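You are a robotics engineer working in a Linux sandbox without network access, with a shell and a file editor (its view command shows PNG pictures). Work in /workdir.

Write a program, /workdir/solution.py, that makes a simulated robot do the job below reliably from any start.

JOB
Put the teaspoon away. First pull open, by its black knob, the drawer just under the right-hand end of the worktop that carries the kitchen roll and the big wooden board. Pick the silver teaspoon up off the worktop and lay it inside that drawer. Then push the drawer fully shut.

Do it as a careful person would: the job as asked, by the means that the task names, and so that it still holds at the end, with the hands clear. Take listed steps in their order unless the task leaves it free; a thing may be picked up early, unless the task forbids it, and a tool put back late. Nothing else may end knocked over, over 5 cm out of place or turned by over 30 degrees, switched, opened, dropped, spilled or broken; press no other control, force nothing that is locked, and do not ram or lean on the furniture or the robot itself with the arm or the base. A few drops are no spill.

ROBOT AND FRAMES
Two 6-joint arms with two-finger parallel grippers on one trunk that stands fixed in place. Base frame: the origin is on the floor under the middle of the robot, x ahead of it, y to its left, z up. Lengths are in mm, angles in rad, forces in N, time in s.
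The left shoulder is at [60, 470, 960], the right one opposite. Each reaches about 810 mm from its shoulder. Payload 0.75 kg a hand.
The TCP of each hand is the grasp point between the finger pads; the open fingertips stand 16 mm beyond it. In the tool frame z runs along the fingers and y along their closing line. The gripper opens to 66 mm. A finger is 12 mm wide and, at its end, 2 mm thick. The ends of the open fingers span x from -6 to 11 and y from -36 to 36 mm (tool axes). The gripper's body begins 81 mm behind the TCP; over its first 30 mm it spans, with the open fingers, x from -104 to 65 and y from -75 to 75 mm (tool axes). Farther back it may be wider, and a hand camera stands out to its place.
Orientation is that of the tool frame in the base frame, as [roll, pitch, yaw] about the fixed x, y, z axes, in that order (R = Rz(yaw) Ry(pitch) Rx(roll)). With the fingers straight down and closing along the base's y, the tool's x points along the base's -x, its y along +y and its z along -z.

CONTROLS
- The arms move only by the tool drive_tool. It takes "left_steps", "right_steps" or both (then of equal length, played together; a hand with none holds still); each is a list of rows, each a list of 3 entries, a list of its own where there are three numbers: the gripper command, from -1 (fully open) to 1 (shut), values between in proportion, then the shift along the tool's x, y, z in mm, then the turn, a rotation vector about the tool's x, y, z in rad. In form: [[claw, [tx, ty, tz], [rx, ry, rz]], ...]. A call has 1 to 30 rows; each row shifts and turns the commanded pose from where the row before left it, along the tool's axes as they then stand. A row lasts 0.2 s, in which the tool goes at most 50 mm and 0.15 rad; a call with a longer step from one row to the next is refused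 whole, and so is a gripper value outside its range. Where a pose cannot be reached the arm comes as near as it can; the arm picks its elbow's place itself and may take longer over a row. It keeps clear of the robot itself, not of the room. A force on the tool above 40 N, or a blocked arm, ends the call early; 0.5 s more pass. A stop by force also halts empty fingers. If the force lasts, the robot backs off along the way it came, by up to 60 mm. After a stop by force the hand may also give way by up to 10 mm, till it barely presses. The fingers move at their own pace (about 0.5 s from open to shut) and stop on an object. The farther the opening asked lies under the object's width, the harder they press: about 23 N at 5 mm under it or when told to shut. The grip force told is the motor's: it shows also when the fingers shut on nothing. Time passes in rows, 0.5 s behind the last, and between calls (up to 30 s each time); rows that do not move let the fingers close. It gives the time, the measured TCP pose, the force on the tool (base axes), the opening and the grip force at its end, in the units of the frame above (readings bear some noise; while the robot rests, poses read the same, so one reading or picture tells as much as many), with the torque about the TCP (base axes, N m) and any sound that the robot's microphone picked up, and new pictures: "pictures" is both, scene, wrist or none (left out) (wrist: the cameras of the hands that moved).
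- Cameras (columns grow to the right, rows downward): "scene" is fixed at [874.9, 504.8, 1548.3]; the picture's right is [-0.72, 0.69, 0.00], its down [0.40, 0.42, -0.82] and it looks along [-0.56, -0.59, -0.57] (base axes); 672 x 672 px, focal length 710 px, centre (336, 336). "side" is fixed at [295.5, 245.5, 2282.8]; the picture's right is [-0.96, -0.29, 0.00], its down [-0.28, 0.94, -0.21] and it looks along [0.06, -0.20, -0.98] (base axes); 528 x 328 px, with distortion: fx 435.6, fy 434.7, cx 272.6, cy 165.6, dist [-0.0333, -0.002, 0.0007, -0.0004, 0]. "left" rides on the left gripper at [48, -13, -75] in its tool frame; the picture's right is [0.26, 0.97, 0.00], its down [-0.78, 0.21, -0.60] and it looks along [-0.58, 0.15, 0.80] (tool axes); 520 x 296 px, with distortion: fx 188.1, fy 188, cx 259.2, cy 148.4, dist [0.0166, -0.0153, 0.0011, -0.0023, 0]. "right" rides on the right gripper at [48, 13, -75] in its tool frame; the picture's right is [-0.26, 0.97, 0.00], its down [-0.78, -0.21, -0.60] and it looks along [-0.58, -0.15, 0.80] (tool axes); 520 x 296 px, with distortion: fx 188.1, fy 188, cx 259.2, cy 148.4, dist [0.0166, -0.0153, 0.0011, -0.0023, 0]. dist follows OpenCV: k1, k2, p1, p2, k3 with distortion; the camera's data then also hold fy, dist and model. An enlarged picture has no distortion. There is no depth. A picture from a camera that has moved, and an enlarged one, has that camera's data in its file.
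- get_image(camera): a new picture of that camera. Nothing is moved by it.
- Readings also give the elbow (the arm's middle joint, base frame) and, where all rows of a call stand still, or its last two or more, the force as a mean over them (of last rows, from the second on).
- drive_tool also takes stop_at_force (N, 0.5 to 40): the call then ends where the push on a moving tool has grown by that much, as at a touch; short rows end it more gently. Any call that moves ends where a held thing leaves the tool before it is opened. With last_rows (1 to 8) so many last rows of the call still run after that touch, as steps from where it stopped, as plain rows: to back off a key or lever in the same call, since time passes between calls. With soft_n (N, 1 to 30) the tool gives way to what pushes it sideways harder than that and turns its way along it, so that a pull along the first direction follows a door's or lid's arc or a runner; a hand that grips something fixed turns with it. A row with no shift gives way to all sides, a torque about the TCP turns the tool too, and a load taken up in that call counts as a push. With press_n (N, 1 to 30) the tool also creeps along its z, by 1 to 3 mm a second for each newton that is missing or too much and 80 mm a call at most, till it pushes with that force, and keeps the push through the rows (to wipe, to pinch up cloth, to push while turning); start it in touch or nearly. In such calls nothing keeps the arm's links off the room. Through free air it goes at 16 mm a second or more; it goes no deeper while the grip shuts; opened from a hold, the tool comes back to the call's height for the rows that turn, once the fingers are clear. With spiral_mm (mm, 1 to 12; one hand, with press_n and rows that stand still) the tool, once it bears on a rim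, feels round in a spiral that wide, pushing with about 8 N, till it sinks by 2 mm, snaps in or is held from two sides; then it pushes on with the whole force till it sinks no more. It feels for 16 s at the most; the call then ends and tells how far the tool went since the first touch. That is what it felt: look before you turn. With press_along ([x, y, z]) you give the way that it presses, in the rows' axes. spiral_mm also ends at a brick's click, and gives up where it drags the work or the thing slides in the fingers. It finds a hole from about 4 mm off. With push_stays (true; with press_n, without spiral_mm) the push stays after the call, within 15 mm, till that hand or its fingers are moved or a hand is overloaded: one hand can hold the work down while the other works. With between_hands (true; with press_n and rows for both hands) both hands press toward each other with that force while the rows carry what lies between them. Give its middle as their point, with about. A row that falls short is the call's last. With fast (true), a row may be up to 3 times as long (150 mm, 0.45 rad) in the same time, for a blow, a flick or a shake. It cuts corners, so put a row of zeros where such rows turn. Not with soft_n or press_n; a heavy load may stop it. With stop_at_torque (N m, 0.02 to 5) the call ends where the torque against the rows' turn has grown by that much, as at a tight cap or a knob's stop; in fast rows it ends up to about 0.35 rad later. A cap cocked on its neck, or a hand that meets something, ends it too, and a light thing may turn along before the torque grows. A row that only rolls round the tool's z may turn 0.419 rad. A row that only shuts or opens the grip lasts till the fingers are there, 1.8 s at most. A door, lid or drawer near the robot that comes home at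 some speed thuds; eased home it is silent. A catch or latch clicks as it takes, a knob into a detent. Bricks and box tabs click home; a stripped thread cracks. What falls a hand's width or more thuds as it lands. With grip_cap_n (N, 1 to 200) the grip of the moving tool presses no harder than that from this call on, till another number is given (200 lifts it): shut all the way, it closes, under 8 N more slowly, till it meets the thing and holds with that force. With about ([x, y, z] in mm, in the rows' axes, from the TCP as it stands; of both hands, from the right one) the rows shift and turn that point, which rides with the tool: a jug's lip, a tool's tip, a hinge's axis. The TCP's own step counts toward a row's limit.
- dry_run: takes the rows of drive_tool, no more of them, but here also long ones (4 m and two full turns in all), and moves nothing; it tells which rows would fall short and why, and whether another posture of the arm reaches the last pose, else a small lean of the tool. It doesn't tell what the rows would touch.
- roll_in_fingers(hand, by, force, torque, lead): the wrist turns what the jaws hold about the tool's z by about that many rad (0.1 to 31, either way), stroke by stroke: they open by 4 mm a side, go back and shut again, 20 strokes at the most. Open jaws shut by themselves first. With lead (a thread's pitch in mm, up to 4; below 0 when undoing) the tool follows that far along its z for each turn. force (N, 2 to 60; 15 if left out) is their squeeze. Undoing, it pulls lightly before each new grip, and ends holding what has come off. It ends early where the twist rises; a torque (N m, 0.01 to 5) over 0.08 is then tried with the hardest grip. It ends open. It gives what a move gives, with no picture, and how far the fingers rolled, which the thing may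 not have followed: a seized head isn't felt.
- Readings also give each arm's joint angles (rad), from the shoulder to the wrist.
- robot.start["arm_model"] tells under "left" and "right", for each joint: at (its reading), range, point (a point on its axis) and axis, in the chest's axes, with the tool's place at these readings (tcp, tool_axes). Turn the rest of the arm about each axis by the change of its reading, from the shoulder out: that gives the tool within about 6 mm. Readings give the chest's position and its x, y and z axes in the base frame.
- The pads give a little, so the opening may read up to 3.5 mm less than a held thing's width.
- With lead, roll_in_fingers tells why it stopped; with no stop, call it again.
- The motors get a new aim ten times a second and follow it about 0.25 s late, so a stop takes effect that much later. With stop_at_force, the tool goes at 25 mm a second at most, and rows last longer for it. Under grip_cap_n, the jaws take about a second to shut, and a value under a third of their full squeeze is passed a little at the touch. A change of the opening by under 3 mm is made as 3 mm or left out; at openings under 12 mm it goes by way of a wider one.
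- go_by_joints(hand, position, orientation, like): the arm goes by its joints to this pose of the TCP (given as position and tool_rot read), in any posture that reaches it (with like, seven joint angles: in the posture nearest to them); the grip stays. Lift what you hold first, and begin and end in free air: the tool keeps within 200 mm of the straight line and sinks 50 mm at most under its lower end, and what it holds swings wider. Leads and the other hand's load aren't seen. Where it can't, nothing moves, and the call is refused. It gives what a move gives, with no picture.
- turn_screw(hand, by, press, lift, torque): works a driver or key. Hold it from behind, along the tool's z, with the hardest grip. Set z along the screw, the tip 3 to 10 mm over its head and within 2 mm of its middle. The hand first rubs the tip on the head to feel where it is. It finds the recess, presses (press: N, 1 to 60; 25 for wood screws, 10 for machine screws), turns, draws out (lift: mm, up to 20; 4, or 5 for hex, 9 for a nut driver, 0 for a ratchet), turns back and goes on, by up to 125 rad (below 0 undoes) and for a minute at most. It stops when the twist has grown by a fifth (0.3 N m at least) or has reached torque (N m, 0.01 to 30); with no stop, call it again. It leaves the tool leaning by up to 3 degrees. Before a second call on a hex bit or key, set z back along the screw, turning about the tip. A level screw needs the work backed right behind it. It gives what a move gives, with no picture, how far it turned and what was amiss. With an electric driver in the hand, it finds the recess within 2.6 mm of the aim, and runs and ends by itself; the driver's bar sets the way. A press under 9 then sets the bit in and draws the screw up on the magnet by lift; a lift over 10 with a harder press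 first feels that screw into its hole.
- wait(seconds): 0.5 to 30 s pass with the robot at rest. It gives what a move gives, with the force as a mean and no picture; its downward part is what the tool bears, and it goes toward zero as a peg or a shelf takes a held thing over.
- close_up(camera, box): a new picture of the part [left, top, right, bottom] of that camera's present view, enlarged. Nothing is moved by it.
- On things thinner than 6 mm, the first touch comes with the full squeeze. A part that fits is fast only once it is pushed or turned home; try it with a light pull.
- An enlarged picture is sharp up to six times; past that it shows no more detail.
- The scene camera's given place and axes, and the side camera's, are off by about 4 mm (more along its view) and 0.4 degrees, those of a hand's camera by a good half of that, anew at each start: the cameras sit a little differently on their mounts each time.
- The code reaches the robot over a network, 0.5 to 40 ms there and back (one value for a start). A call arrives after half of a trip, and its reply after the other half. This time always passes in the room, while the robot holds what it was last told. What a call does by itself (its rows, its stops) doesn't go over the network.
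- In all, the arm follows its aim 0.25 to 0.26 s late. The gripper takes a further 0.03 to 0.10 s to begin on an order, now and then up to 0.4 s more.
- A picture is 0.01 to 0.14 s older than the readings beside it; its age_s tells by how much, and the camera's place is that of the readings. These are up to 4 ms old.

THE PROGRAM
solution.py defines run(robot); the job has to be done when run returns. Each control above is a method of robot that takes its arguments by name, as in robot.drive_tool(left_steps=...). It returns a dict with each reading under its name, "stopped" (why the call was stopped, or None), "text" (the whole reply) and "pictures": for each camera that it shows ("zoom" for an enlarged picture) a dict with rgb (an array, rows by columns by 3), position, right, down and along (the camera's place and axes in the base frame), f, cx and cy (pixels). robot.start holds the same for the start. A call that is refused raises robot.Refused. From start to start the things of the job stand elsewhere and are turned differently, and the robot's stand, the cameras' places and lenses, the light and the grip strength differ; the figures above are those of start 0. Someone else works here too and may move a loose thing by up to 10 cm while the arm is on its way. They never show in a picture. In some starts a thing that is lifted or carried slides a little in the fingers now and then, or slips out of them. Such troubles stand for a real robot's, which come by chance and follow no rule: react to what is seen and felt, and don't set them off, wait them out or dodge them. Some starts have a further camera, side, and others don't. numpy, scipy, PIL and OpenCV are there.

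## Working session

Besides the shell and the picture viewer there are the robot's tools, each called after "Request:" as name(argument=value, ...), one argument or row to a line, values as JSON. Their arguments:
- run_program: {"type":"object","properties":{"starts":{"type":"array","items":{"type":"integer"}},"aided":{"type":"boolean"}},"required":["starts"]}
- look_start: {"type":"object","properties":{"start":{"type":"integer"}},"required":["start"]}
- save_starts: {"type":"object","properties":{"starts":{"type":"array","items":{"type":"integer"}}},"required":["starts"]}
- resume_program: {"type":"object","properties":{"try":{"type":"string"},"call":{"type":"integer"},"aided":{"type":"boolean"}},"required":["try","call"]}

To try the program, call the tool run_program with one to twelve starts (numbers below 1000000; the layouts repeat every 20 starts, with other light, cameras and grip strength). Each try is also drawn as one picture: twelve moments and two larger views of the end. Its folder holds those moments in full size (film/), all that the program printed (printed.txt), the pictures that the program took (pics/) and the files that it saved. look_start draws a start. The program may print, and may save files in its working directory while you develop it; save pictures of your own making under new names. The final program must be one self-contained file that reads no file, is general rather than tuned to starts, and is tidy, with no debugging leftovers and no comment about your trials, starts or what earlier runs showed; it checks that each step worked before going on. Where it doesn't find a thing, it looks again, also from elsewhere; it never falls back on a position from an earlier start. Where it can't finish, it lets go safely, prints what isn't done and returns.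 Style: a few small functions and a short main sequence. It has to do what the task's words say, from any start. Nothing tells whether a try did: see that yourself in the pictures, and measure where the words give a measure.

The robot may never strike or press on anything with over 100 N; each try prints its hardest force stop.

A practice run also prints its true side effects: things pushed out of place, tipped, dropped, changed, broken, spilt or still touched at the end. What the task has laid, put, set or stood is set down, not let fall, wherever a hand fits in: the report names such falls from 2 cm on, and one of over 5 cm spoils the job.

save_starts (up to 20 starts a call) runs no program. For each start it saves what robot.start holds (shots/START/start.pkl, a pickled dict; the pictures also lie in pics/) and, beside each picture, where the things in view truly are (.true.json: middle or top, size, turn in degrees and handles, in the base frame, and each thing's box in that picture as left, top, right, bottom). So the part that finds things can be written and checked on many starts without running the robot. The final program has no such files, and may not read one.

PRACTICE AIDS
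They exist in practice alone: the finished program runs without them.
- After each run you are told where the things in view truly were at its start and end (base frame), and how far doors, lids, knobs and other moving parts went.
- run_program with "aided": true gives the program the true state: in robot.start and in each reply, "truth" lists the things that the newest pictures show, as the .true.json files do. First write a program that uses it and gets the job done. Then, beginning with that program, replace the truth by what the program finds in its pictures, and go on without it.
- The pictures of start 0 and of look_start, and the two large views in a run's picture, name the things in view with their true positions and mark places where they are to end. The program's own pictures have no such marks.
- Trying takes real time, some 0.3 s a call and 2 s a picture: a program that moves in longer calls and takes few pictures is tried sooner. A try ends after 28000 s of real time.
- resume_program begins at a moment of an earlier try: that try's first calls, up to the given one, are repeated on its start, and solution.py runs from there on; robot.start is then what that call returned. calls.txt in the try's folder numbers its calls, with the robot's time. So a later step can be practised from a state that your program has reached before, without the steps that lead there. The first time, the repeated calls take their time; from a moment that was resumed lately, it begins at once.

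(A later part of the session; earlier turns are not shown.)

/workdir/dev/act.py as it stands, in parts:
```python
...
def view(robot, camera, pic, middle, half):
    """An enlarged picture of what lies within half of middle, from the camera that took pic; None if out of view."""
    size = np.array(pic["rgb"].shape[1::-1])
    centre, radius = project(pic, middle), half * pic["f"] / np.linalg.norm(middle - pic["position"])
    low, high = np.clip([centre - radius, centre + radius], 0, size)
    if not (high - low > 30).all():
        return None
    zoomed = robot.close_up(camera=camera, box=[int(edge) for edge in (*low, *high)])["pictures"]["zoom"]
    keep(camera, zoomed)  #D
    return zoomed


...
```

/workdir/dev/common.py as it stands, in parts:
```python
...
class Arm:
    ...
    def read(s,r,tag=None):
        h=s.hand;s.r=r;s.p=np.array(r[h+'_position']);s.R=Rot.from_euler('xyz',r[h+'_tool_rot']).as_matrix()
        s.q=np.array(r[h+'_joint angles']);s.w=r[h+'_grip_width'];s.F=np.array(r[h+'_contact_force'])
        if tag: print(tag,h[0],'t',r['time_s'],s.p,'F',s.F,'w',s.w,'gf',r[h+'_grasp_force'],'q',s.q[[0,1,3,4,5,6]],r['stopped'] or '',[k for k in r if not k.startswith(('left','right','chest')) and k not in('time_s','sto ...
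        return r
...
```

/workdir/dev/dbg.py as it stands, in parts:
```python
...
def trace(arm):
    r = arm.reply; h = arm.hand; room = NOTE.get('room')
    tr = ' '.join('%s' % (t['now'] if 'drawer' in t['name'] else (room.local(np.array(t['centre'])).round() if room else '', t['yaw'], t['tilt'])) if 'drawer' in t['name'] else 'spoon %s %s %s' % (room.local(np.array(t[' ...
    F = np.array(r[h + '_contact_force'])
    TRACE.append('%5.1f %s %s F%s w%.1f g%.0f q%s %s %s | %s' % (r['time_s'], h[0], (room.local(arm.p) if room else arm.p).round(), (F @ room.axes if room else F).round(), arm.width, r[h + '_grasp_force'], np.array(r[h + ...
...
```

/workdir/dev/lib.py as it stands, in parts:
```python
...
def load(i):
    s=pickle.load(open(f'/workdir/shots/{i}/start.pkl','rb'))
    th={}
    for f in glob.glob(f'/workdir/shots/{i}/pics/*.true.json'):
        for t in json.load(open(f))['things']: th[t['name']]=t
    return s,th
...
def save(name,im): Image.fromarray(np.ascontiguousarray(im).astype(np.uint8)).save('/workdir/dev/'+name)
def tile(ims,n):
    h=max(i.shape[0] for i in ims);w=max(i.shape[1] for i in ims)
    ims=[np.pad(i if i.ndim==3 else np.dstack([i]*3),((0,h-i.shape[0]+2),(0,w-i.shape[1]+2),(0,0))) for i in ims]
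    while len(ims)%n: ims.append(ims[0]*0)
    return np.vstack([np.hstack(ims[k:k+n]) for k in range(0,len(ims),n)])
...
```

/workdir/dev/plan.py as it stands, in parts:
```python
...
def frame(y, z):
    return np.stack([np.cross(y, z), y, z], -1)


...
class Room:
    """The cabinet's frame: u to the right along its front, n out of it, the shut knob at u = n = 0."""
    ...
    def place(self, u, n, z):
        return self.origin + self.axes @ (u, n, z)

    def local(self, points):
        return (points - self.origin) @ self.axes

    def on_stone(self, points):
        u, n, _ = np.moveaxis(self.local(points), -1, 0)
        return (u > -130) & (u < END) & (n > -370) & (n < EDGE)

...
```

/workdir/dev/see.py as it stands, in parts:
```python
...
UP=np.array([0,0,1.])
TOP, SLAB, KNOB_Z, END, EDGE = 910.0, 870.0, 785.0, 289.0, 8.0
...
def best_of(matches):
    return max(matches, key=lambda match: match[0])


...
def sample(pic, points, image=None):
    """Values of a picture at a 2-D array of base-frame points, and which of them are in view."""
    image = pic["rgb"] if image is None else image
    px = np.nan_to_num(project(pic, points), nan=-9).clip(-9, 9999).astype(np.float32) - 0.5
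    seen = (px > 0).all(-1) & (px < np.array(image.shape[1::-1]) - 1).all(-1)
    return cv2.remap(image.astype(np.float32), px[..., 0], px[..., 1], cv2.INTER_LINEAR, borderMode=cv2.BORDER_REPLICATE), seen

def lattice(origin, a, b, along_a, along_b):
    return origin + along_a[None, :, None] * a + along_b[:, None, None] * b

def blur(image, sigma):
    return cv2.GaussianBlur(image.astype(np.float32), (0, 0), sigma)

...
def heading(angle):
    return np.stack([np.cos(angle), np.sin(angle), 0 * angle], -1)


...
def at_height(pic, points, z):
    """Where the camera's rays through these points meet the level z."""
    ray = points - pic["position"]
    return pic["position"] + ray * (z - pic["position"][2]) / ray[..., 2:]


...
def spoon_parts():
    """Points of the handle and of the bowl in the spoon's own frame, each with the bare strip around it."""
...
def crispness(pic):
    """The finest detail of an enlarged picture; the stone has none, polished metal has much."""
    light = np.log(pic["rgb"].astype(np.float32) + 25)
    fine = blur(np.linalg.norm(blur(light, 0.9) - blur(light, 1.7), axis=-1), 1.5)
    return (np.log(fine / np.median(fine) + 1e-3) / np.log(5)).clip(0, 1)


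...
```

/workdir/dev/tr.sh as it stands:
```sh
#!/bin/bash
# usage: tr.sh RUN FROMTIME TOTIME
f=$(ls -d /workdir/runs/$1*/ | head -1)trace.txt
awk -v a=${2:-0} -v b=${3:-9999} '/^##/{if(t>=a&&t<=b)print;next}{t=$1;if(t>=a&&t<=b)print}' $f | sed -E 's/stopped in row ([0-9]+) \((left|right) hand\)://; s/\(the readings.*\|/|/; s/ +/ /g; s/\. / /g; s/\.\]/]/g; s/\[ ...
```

```bash
cd /workdir/dev; python3 sm.py 034 | sed -E 's/(sk 0\.[01][0-9] \[[^|]*\| ){2,}/sk-- | /g; s/ slack /s/g' | cut -c1-1000; ./tr.sh 034_start16 | grep -B3 -A2 'limit' | cut -c1-170
```

```text
034_start6 sk 0.35 [0.2 2.1/0.0 | right 0->158s18 [-39 18] | hk 28 38 38 40 39 | w27.8 [-1.6 2.3 10 ] | lean -0.20 5.9/2.4 | !F 40 N | tug 12 61.4/60.7 | follow 86.7/85.5 | pull 159.7/152.0 | sk 0.39 [-1.2 153.1/152.2 | left 153->285s31 [33 15] | hk 46 35 43 | w26.1 [-2.8 2.8 7.1] | pull 278.6/274.7 | sk 0.45 [-0.8 275.9/275.0 | scene spoon 0.69 [-29 -40] 160.0 | grasp right along 0s27 [33 -30 20 3 -33] | hs 0.38 [-17.5 -4 0 ] -2.0  | hs 0.49 [6.5 -7 0 ] -4.0  | down [-0.5 -2.4 -0.9] F[0 1 7.] w32.5 [-30 -34 917.] 160.0 0 | lay u 80 turn 10s30 | h 55 in 0 turned 2s27 rot 0.6 | touch [1.8 -1.2 0.3] F[10 -1 9.] w3.5 [ 73 152 745.] -146.0 48 | drawer spoon 0.75 [72 153] 216.0 | drawer spoon 0.58 [-95 69] 252.0 | left 276->61s22 [27 18] | sk 0.37 [-0.2 59.3/59.1 | right 59->0s21 [-24 21] | sk 0.36 [0 0/-0.0 

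034_start13 sk 0.46 [-1.8 1.7/0.0 | right 0->127s20 [-39 18] | hk 47 25 36 42 43 44 | w27.1 [-1 0.8 8.1] | lean -0.18 30.1/29.6 | pull 125.0/125.6 | sk 0.51 [-0 125/125.7 | left 125->285s31 [33 15] | hk 54 41 50 | w26.9 [-1.7 1.5 6.5] | pull 278.0/276.1 | sk 0.49 [-0.5 277/276.6 | scene spoon 0.69 [47 -217] 272.0 | grasp right along 0s27 [24 15 0 21 -12] | hs 0.70 [0.5 6.5 0 ] 2.0  | hs 0.69 [0.5 2 0 ] 0.0  | down [-1.7 -1.2 4.8] F[-13 -7 14.] w32.4 [ 38 -208 917.] -90.0 0 | lay u 120 turn 180s38 | h 55 in 80 turned 2s17 rot 2.3 | touch [2.5 0.1 5.5] F[11 -2 9.] w1.9 [127 129 746.] 35.0 85 | drawer spoon 0.64 [132 115] 28.0 | drawer spoon 0.65 [-97 68] 252.0 | left 277->62s23 [27 18] | sk 0.49 [-0.3 58.7/59.0 | right 59->0s21 [-24 21] | sk 0.46 [0 0/0.0 

034_start14 sk 0.46 [-0.9 -2.2/0.0 | right 0->190s21 [-24 21] | hk 51 39 42 44 45 | w27.2 [3.6 -2.5 7.3] | lean -0.20 2.6/1.9 | !F 40 N | tug 12 25.2/22.8 | follow 56.2/54.2 | pull 180.7/178.5 | sk 0.58 [-0.9 179.6/178.6 | left 180->285s31 [33 15] | hk 41 40 46 | w26.2 [-2.1 -0.7 7.3] | pull 278.6/274.1 | sk 0.48 [-1.4 275.6/274.5 | scene spoon 0.82 [12 -154] 260.0 | grasp right along 0s29 [30 45 -10 -4 -30] | hs 0.70 [-7 12.5 0 ] 0.0  | hs 0.07 [-8.5 11 0 ] -4.0  | scene spoon 0.82 [-71 -102] 260.0 | grasp right along 10s26 [39 30 -20 -5 -39] | hs 0.66 [-10 9.5 0 ] 2.0  | hs 0.58 [-1 -4 0] 0.0  | down [0.4 1.8 5.4] F[-11 -7 10.] w32.0 [-75 -90 917.] -103.0 0 | lay u 80 turn -15s23 | h 55 in 40 turned 2s31 rot 0.1 | touch [0.8 1.9 5.7] F[7 2 9.] w4.0 [ 74 132 743.] -124.0 12 | drawer spoon 0.86 [77 120] 236.0 | drawer spoon 0.57 [-90 62] 256.0 | left 276->61s21 [6 24] | sk 0.56 [-0.1 54.3/54.5 | right 54->0s21 [-24 21] | sk 0.45 [0 0/0.0 

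034_start15 sk 0.43 [4 -0.6/0.0 | right 0->190s18 [-27 21] | hk 50 40 43 43 46 | w26.8 [1.3 -2 9.3] | lean -0.20 29.2/28.7 | pull 187.8/185.7 | sk 0.53 [0.9 186.2/185.9 | left 186->285s31 [33 15] | hk 46 33 43 | w26.5 [-2.1 1 5.3] | pull 277.7/273.4 | sk 0.58 [1.1 273.6/274.0 | scene spoon 0.79 [-20 -61] 140.0 | grasp right along 0s35 [33 -45 20 1 -33] | hs 0.63 [-7 -13 0] 0.0  | hs 0.65 [5 -5.5 0 ] 0.0  | down [2.7 -1.3 5.6] F[14 4 3.] w32.5 [ -8 -56 917.] 139.0 0 | lay u 0 turn 0s35 | h 55 in 0 turned 2s33 rot 1.1 | touch [-0.6 -0.6 5.1] F[ 9 1 10.] w1.8 [ 15 130 748.] -145.0 86 | drawer spoon 0.77 [-0 133] 196.0 | drawer spoon 0.66 [-84 60] 252.0 | left 274->61s21 [6 24] | sk 0.42 [0.3 59.9/59.9 | right 60->0s22 [-24 18] | sk 0.42 [0 0/0.0 

034_start16 sk 0.38 [3.4 1.3/0.0 | right 0->130s21 [-24 21] | hk 40 44 45 45 43 | w27.5 [2.9 -1.4 7.9] | lean -0.20 28.1/26.5 | pull 128.4/127.1 | sk 0.44 [1.5 126.7/127.3 | left 127->234s31 [33 15] | hk 50 45 52 | w26.2 [-2.3 0.9 7.4] | pull 228.4/225.2 | sk 0.48 [1.6 223.6/225.3 | scene spoon 0.81 [41 -62] 280.0 | grasp right along 0s30 [9 30 0 -6 -7] | hs 0.55 [-1 14 0] 0.0  | hs 0.37 [0.5 5 0 ] -4.0  | down [2.5 2.1 7.8] F[-4 -1 8.] w31.7 [ 39 -69 917.] -80.0 0 | lay u 80 turn 0s17 | h 55 in 0 turned 2s49 rot 1.0 | touch [0.2 -1.5 14.6] F[ 4 -1 8.] w6.4 [108 105 752.] -136.0 5 | drawer spoon 0.73 [108 111] 224.0 | drawer spoon 0.66 [-96 18] 252.0 | left 224->0s22 [6 24] | !F 84 N | sk 0.38 [0 0/0.0 

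034_start17 sk 0.39 [5.3 -1.9/0.0 | right 0->127s20 [-39 18] | hk 51 39 44 | w26.2 [2.2 -0.4 4.4] | lean -0.17 2.5/2.1 | !F 40 N | tug 12 59.9/57.8 | follow 79.3/77.7 | pull 129.5/128.6 | sk 0.56 [-0.1 127.1/128.6 | left 127->285s31 [33 15] | hk 50 43 49 | w26.4 [-0.8 -1.2 4.1] | pull 278.3/277.2 | sk 0.30 [-1.5 273.7/277.3 | scene spoon 0.67 [21 -183] 328.0 | grasp right along -25s19 [36 -45 -10 13 34] | hs 0.69 [2 -7 0] 2.0  | hs 0.67 [-1 2 0] -2.0  | down [7.7 -4.2 13.9] F[7 5 7.] w32.3 [ 28 -180 917.] -31.0 0 | lay u 40 turn 180s30 | h 55 in 40 turned 2s12 rot 1.5 | touch [0.1 -1.2 11.2] F[14 -2 10.] w1.8 [ 25 117 746.] 35.0 87 | drawer spoon 0.85 [18 99] 28.0 | drawer spoon 0.57 [-86 62] 252.0 | left 274->61s24 [27 18] | sk 0.64 [0.1 61.4/62.2 | right 61->0s21 [-24 21] | sk 0.39 [0 0/0.0 

034_start18 sk 0.44 [1.6 1.8/0.0 | right 0->187s20 [-24 21] | hk 47 39 43 | w27.5 [6.4 -2.4 7.3] | lean -0.20 2.5/1.8 | tug 12 44.8/41.1 | pull 187.5/184.2 | sk 0.49 [0.1 183.2/184.3 | left 183->280s31 [33 15] | hk 45 34 40 | w25.7 [3 0.9 4.9] | pull 272.6/270.8 | sk 0.48 [-0.7 269.6/271.1 | scene spoon 0.67 [159 -215] 36.0 | grasp right along 0s29 [9 -45 -10 -9 3] | hs 0.73 [-1 -8.5 0 ] -2.0  | hs 0.10 [-1 -1 0] 8.0  | scene spoon 0.53 [92 -280] 36.0 | grasp right along 10s28 [21 0 -10 -10 19] | hs 0.61 [0.5 -10 0 ] -4.0  | hs 0.54 [-1 -1 0] 2.0  | down [1.8 1.7 6.8] F[-12 -14 15.] w32.1 [ 96 -288 917.] 34.0 13 | lay u 80 turn 180s40 | h 80 in 80 turned 2s22 rot 0.4 | right spoon 0.49 [115 -275] 128.0 | grasp right along 0s34 [27 -45 0 2 -27] | hs 0.12 [3.5 -44.5 0 ] 12.0  | side spoon 0.35 [207 -367] 272.0 | scene spoon 0.42 [142 -360] 216.0 | grasp right along -25s6 [45 -45 20 -43 14] | hs 0.40 [36.5 21.5 0 ] -2.0  | hs 0.36 [11 12.5 0 ] -2.0  | down [-27.8 -22.6 37.8] F[-19 -11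 10.

034_start19 sk 0.42 [-1.3 0.9/0.0 | right 0->158s19 [-39 18] | hk 42 24 35 40 | w26.2 [-0.8 -1.7 11.1] | lean -0.12 35.4/35.8 | !F 40 N | pull 98.5/99.8 | sk 0.44 [0.1 100.4/99.4 | left 100->285s31 [33 15] | hk 52 37 48 | w26.2 [-2.1 -0.5 6 ] | pull 277.2/273.6 | sk 0.41 [-0.8 276.3/274.6 | scene spoon 0.77 [36 -62] 24.0 | grasp right along -12s33 [15 0 0 2 15] | hs 0.71 [8 12.5 0 ] 2.0  | hs 0.67 [-5.5 0.5 0 ] 0.0  | down [3.9 -1.3 9.5] F[14 2 0.] w32.0 [ 35 -57 917.] 26.0 18 | lay u 80 turn 180s43 | h 55 in 0 turned 2s25 rot 0.4 | touch [-0.3 0.5 3.1] F[ 5 -1 10.] w5.1 [ 80 117 743.] 45.0 16 | drawer spoon 0.75 [78 112] 44.0 | drawer spoon 0.56 [-119 79] 76.0 | left 276->61s20 [27 18] | sk 0.43 [0 61.4/61.1 | right 61->0s21 [-24 21] | sk 0.42 [0 0/0.0 

132.8 l [-138 302 829] F[4 7 9] w0.0 g25 q[0.52 0.47 2.41 2.71 0.92 0.38] | 225.3 spoon [107 106 743] -136.0 0
134.5 l [-133 244 789] F[1 10 8] w0.0 g25 q[0.58 0.68 2.17 2.77 0.88 0.37] | 225.3 spoon [107 106 743] -136.0 0
138.7 l [-135 36 785] F[-1 22 10] w0.0 g25 q[0.67 1.07 1.17 2.41 0.31 0.86] | 31.9 spoon [106 -85 743] -136.0 18
141.7 l [-130 2 783] F[-2 14 10] w0.0 g0 q[0.67 1.2 0.87 1.77 0.24 1.51] click STOP the force on the tool passed its limit at 84 N | -0.0 spoon [106 -119 743] -136.0 5
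143.4 l [-140 74 812] F[-2 -19 -11] w0.0 g0 q[0.63 0.9 1.4 2.26 0.36 0.96] | 0.0 spoon [106 -119 743] -136.0 5
147.1 l [-139 118 1188] F[0 -2 -8] w0.0 g0 q[0.62 0.34 1.06 0.45 0.69 2.9 ] | 0.0 spoon [106 -119 743] -136.0 5
```

```bash
cd /workdir/dev; sed -i 's/^    keep(camera, zoomed)  #D/    keep(camera, zoomed)  #D/' act.py; cat > sd.py <<'E'
from lib import *
import lib,re
from plan import *
def spoon_pics(pats):
    out=[]
    for pat in pats:
      for d in sorted(glob.glob('/workdir/runs/'+pat)):
        i=int(d.split('start')[1]);s,th=load(i%20);k,n,u=lib.frame(th)
        T=open(d+'/trace.txt').read().splitlines();L=pickle.load(open(d+'/log.pkl','rb'))
        for j,e in enumerate(L):
            t=T[e['at']] if e['at']<len(T) else ''
            if re.match(r'## \w+ spoon',t): out.append(dict(run=d.split('/')[-1],j=j,cam=e['cam'],pic=e['pic'],line=t,room=Room(k,n),pre=[x for x in T[:e['at']] if not x.startswith('##')][-1],zoom=e['pic'].get('dist') is None and e['pic']['f']>(800 if e['cam']=='scene' else 0)))
    return out
E
python3 - <<'E'
import os;os.chdir('/workdir/dev')
from sd import *
S=spoon_pics(['034*'])
sel=[x for x in S if x['line'].startswith('## hand spoon') and 0.3<float(x['line'].split()[3])<0.5]
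ims=[]
for x in sel:
    print(x['run'],x['j'],x['line'],x['pic']['rgb'].shape,round(x['pic']['f']))
    im=x['pic']['rgb'];c=np.dstack([crispness(x['pic'])*255]*3)
    ims+=[cv2.resize(np.hstack([im,c]).astype(np.uint8),(550,int(275*im.shape[0]/im.shape[1])),interpolation=cv2.INTER_AREA)]
x=[x for x in S if x['line'].startswith('## right spoon')][0];ims.append(x['pic']['rgb'])
save('a.png',tile(ims,2))
E
```

```text
034_start16 15 ## hand spoon 0.37 [0.5 5.  0. ] -4.0 tool [-3.9 -0.2 56.2] (295, 520, 3) 228
034_start18 38 ## hand spoon 0.40 [36.5 21.5  0. ] -2.0 tool [-16.3   2.3  86. ] (295, 520, 3) 315
034_start18 39 ## hand spoon 0.36 [11.  12.5  0. ] -2.0 tool [-11.3   3.7  58.6] (295, 520, 3) 242
034_start18 45 ## hand spoon 0.31 [-22.  38.   0.] -8.0 tool [-17.4  45.7 104.6] (295, 520, 3) 286
034_start18 52 ## hand spoon 0.41 [35.  21.5  0. ] -4.0 tool [-14.9   1.6  84.8] (295, 520, 3) 315
034_start18 53 ## hand spoon 0.36 [12.5 12.5  0. ] -2.0 tool [-9.8  2.6 56.6] (295, 520, 3) 241
034_start6 14 ## hand spoon 0.38 [-17.5  -4.    0. ] -2.0 tool [21.9 -5.4 75. ] (295, 520, 3) 277
034_start6 15 ## hand spoon 0.49 [ 6.5 -7.   0. ] -4.0 tool [ 4.3 -7.5 57. ] (295, 520, 3) 234Traceback (most recent call last):
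  File "<stdin>", line 10, in <module>
IndexError: list index out of range
```

View /workdir/dev/a.png

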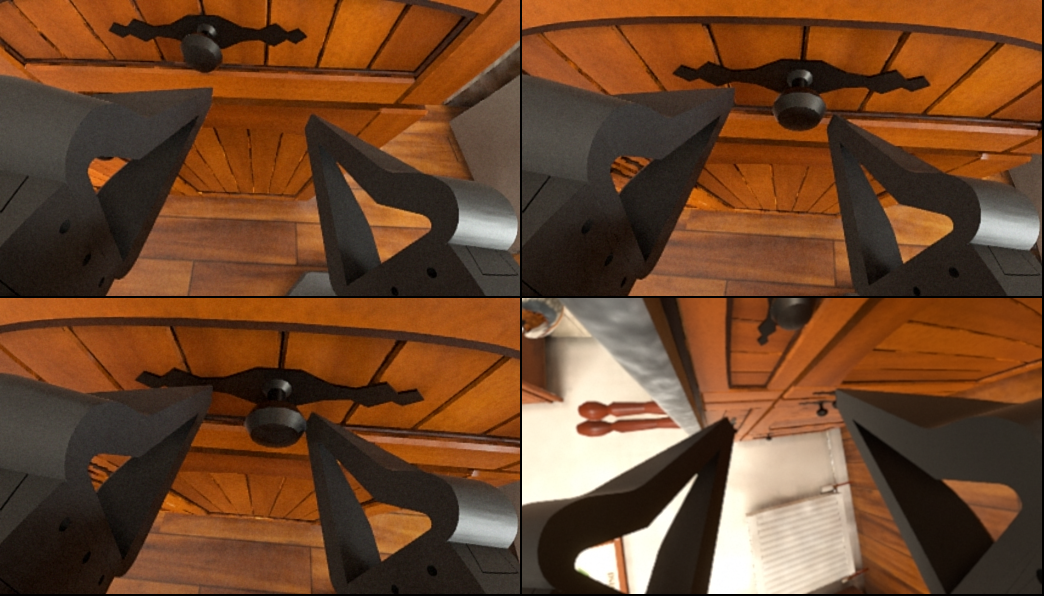

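```bash
cd /workdir/dev; python3 - <<'E'
from sd import *
L=lambda r:pickle.load(open('/workdir/runs/%s/log.pkl'%r,'rb'))
ims=[]
for r,j in (('034_start16',15),('034_start6',14),('034_start18',38),('034_start18',45)):
    p=L(r)[j]['pic'];ims+=[p['rgb'],np.dstack([crispness(p)*255]*3)]
save('a.png',tile(ims,2))
print([(j,e['cam'],e['pic']['rgb'].shape[0],round(e['pic']['f'])) for j,e in enumerate(L('034_start18'))][18:38])
E
./tr.sh 034_start18 128 146 | cut -c1-170
```

```text
[(18, 'scene', 672, 2449), (19, 'scene', 672, 2639), (20, 'right', 295, 305), (21, 'right', 295, 227), (22, 'right', 296, 188), (23, 'right', 295, 278), (24, 'right', 295, 386), (25, 'right', 295, 337), (26, 'right', 295, 290), (27, 'right', 295, 288), (28, 'side', 328, 436), (29, 'side', 328, 1355), (30, 'side', 328, 1438), (31, 'side', 328, 1405), (32, 'side', 328, 1480), (33, 'scene', 672, 707), (34, 'scene', 672, 2241), (35, 'scene', 672, 2436), (36, 'scene', 672, 2449), (37, 'scene', 672, 2639)]
132.1 r [85 125 959] F[0 -1 -10] w29.9 g0 q[0.65 0.14 1.77 0.05 0.96 -0.17] | 271.1 spoon [93 140 743] 62.0 18
134.0 r [121 132 1132] F[-1 -0 -8] w29.9 g0 q[0.66 -0.27 1.77 0.05 0.96 -0.16] | 271.1 spoon [93 140 743] 62.0 18
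135.6 r [387 25 1106] F[-8 -7 8] w29.9 g0 q[-0.07 -0.49 1.88 0 1.76 0 ] | 271.1 spoon [93 140 743] 62.0 18
137.2 r [524 -21 1106] F[-1 -6 8] w29.9 g0 q[-0.79 -0.5 1.89 -0 1.77 -0 ] | 271.1 spoon [93 140 743] 62.0 18
139.0 r [150 -71 1124] F[14 9 -10] w29.9 g0 q[0.2 0.18 1.14 -0 1.6 -0 ] | 271.1 spoon [93 140 743] 62.0 18
146.0 r [524 -24 1107] F[-1 -11 7] w29.9 g0 q[-0.79 -0.49 1.88 -0 1.76 0 ] | 271.1 spoon [93 140 743] 62.0 18
## right spoon 0.49 [115 -275] 128.0
## grasp right along 0 slack 34 lean,aside,skew,tilt,pitch [27 -45 0 2 -27]
```

View /workdir/dev/a.png

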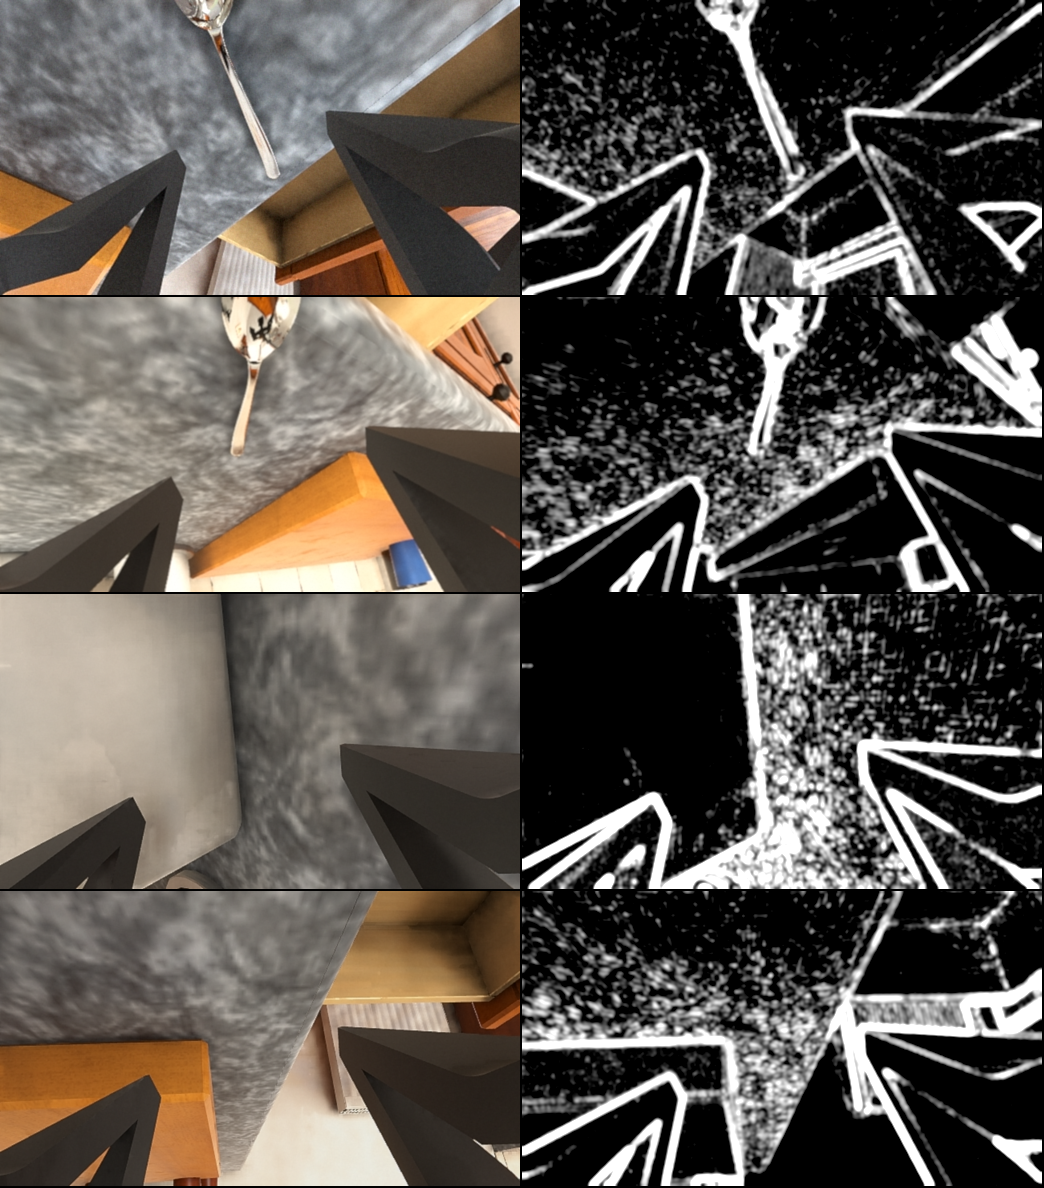

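```bash
cd /workdir/dev; cat > t28.py <<'E'
from lib import *
import lib,re,sys
from plan import *
def find2(pic, middle, reach, turns, allowed, mode):
    step = 1.5
    span = np.arange(-reach - 100, reach + 100, step)
    grid = lattice(middle, heading(0), heading(np.pi / 2), span, span)
    crisp, seen = sample(pic, grid, crispness(pic))
    inside = (np.linalg.norm((grid - middle)[..., :2], axis=-1) < reach)&seen
    if allowed: inside &= allowed(grid)
    if not inside.any(): return 0,middle,0
    busy=crisp
    if mode:
        light=blur(np.log(sample(pic,grid)[0]+15),1.5);off=light-np.median(light[inside],0)
        odd=np.abs(off.mean(-1))/0.6+np.abs(off[...,0]-off[...,2])/0.35
        busy=np.maximum(crisp,(odd-0.6).clip(0,1)*mode)
    crisp,busy=crisp*seen,busy*seen
    matches=[]
    for yaw in turns:
        axes = np.array([heading(yaw), heading(yaw + np.pi / 2), UP]);scores=[]
        for part in spoon_parts():
            m=[]
            for image, points in zip((crisp,busy), part):
                kernel = np.zeros((141, 141), np.float32)
                flat = at_height(pic, middle + points @ axes, middle[2]) - middle
                cols, rows = (flat[:, :2] / step + 70).round().astype(int).clip(0, 140).T
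                np.add.at(kernel, (rows, cols), 1 / len(points))
                m.append(cv2.filter2D(image.astype(np.float32), -1, kernel, borderType=cv2.BORDER_CONSTANT))
            scores.append((m[0]-m[1]).clip(0))
        score = np.sqrt(scores[0] * scores[1]) * inside
        at = np.unravel_index(score.argmax(), score.shape);matches.append((score[at], grid[at], yaw))
    return best_of(matches)
if __name__=='__main__':
  turns=np.radians(np.arange(0,360,6))
  for d in sorted(glob.glob('/workdir/runs/03[1-4]*')):
    i=int(d.split('start')[1]);s,th=load(i%20);k,n,u=lib.frame(th);room=Room(k,n)
    T=open(d+'/trace.txt').read().splitlines();L=pickle.load(open(d+'/log.pkl','rb'))
    ats=[a for a,t in enumerate(T) if re.match(r'## (scene|side|right) spoon',t)]
    for a in (ats if i==18 else ats[:1]):
        pics=[e for e in L if e['at']==a and e['pic'].get('dist') is None and (e['cam']!='scene' or e['pic']['f']>900)]
        pre=[x for x in T[:a] if not x.startswith('##')][-1];m=re.search(r'spoon \[(.*?)\]',pre);sp=room.place(*[float(x) for x in m.group(1).split()]) if m else np.array(th['teaspoon']['centre'])
        out=[]
        for mode in (0,1):
            pos=neg=(0,room.origin)
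            for e,(uu,nn) in zip(pics,((-20, -90), (180, -90), (-20, -280), (180, -280))):
                c=room.place(uu,nn,TOP)
                if np.linalg.norm(c-sp)<170: pos=best_of([pos,find2(e['pic'],c,145,turns,lambda g:np.linalg.norm(g-sp,axis=-1)<30,mode)])
                neg=best_of([neg,find2(e['pic'],c,145,turns,lambda g:room.on_stone(g)&(np.linalg.norm(g-sp,axis=-1)>110),mode)])
            out.append('%.2f %.2f %s'%(pos[0],neg[0],room.local(neg[1])[:2].round()))
        print(d[14:],pics[0]['cam'],len(pics),*out,sep=' | ',flush=True)
E
time python3 t28.py
```

```text
031_start1 | scene | 1 | 0.83 0.21 [ 94. -91.] | 0.83 0.21 [ 94. -91.]
031_start2 | scene | 1 | 0.58 0.18 [  34. -207.] | 0.53 0.18 [  34. -207.]
031_start3 | scene | 4 | 0.55 0.45 [ 289. -303.] | 0.55 0.44 [ 284. -311.]
032_start10 | scene | 1 | 0.77 0.19 [-15.   5.] | 0.76 0.18 [-15.   5.]
032_start11 | scene | 4 | 0.45 0.40 [274. -75.] | 0.44 0.24 [  31. -172.]
032_start12 | scene | 1 | 0.65 0.36 [-129. -174.] | 0.61 0.23 [ -46. -231.]
032_start5 | scene | 1 | 0.79 0.41 [-126. -142.] | 0.79 0.12 [ 86. -19.]
032_start7 | scene | 4 | 0.53 0.38 [-107. -136.] | 0.49 0.28 [ 245. -241.]
032_start8 | scene | 1 | 0.25 0.39 [-125. -137.] | 0.24 0.13 [46. -5.]
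032_start9 | scene | 4 | 0.58 0.36 [ 280. -358.] | 0.57 0.34 [  99. -357.]
033_start5 | scene | 1 | 0.79 0.40 [-126. -142.] | 0.79 0.12 [ 86. -19.]
034_start13 | scene | 1 | 0.50 0.31 [-124. -170.] | 0.50 0.13 [ -73. -225.]
034_start14 | scene | 1 | 0.81 0.27 [87.  8.] | 0.80 0.16 [110. -50.]
034_start15 | scene | 2 | 0.29 0.29 [ -94. -198.] | 0.29 0.22 [ -94. -198.]
034_start16 | scene | 1 | 0.75 0.17 [-130. -179.] | 0.75 0.17 [ -47. -228.]
034_start17 | scene | 1 | 0.65 0.34 [-130. -143.] | 0.63 0.16 [ 98. -42.]
034_start18 | scene | 2 | 0.67 0.33 [ 274. -139.] | 0.64 0.27 [ 273. -163.]
034_start18 | scene | 4 | 0.53 0.37 [ 271. -270.] | 0.49 0.34 [ 273. -186.]Traceback (most recent call last):
  File "/workdir/dev/t28.py", line 50, in <module>
    print(d[14:],pics[0]['cam'],len(pics),*out,sep=' | ',flush=True)
                 ~~~~^^^
IndexError: list index out of range

real	3m32.182s
user	3m31.268s
sys	0m0.797s
```

```bash
cd /workdir/dev; cat > t29.py <<'E'
from t28 import *
for d in sorted(glob.glob('/workdir/runs/03[34]*')):
    i=int(d.split('start')[1]);s,th=load(i%20);k,n,u=lib.frame(th);room=Room(k,n)
    T=open(d+'/trace.txt').read().splitlines();L=pickle.load(open(d+'/log.pkl','rb'));out=[]
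    for a,t in enumerate(T):
        m=re.match(r'## (scene|side|right) spoon \S+ \[(.*?)\] (\S+)',t)
        if m: c=room.place(*[float(x) for x in m.group(2).split()],TOP);yaw=np.radians(float(m.group(3)))
        if t.startswith('## hand spoon'):
            e=[e for e in L if e['at']==a][0]
            out.append('%.2f/%.2f'%tuple(find2(e['pic'],c,50,yaw+np.radians(np.arange(-12,13,3)),None,mode)[0] for mode in (0,1)))
        if t.startswith(('## right spoon','## side spoon')):
            pics=[e for e in L if a-4<=e['at']<=a and e['cam']==t.split()[1]][1:]
            out.append(t.split()[1]+str([round(float(find2(e['pic'],room.place(uu,nn,TOP),145,np.radians(np.arange(0,360,8)),room.on_stone,1)[0]),2) for e,(uu,nn) in zip(pics,((-20, -90), (180, -90), (-20, -280), (180, -280)))]))
    print(d[14:],*out,flush=True)
E
python3 t29.py
```

```text
033_start5 0.72/0.72 0.29/0.29 0.70/0.70 0.70/0.70
034_start13 0.70/0.70 0.71/0.71
034_start14 0.71/0.71 0.10/0.10 0.64/0.64 0.58/0.55
034_start15 0.63/0.63 0.65/0.65
034_start16 0.54/0.52 0.38/0.30
034_start17 0.67/0.67 0.67/0.67
034_start18 0.72/0.72 0.22/0.12 0.60/0.60 0.55/0.55 right[0.2, 0.12, 0.28, 0.23] 0.14/0.14 side[0.17, 0.19, 0.2, 0.17] 0.40/0.40 0.28/0.27 right[0.21, 0.13, 0.28, 0.24] 0.32/0.20 0.24/0.15 0.41/0.41 0.28/0.27
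034_start19 0.71/0.71 0.65/0.65
034_start6 0.39/0.39 0.49/0.48
```

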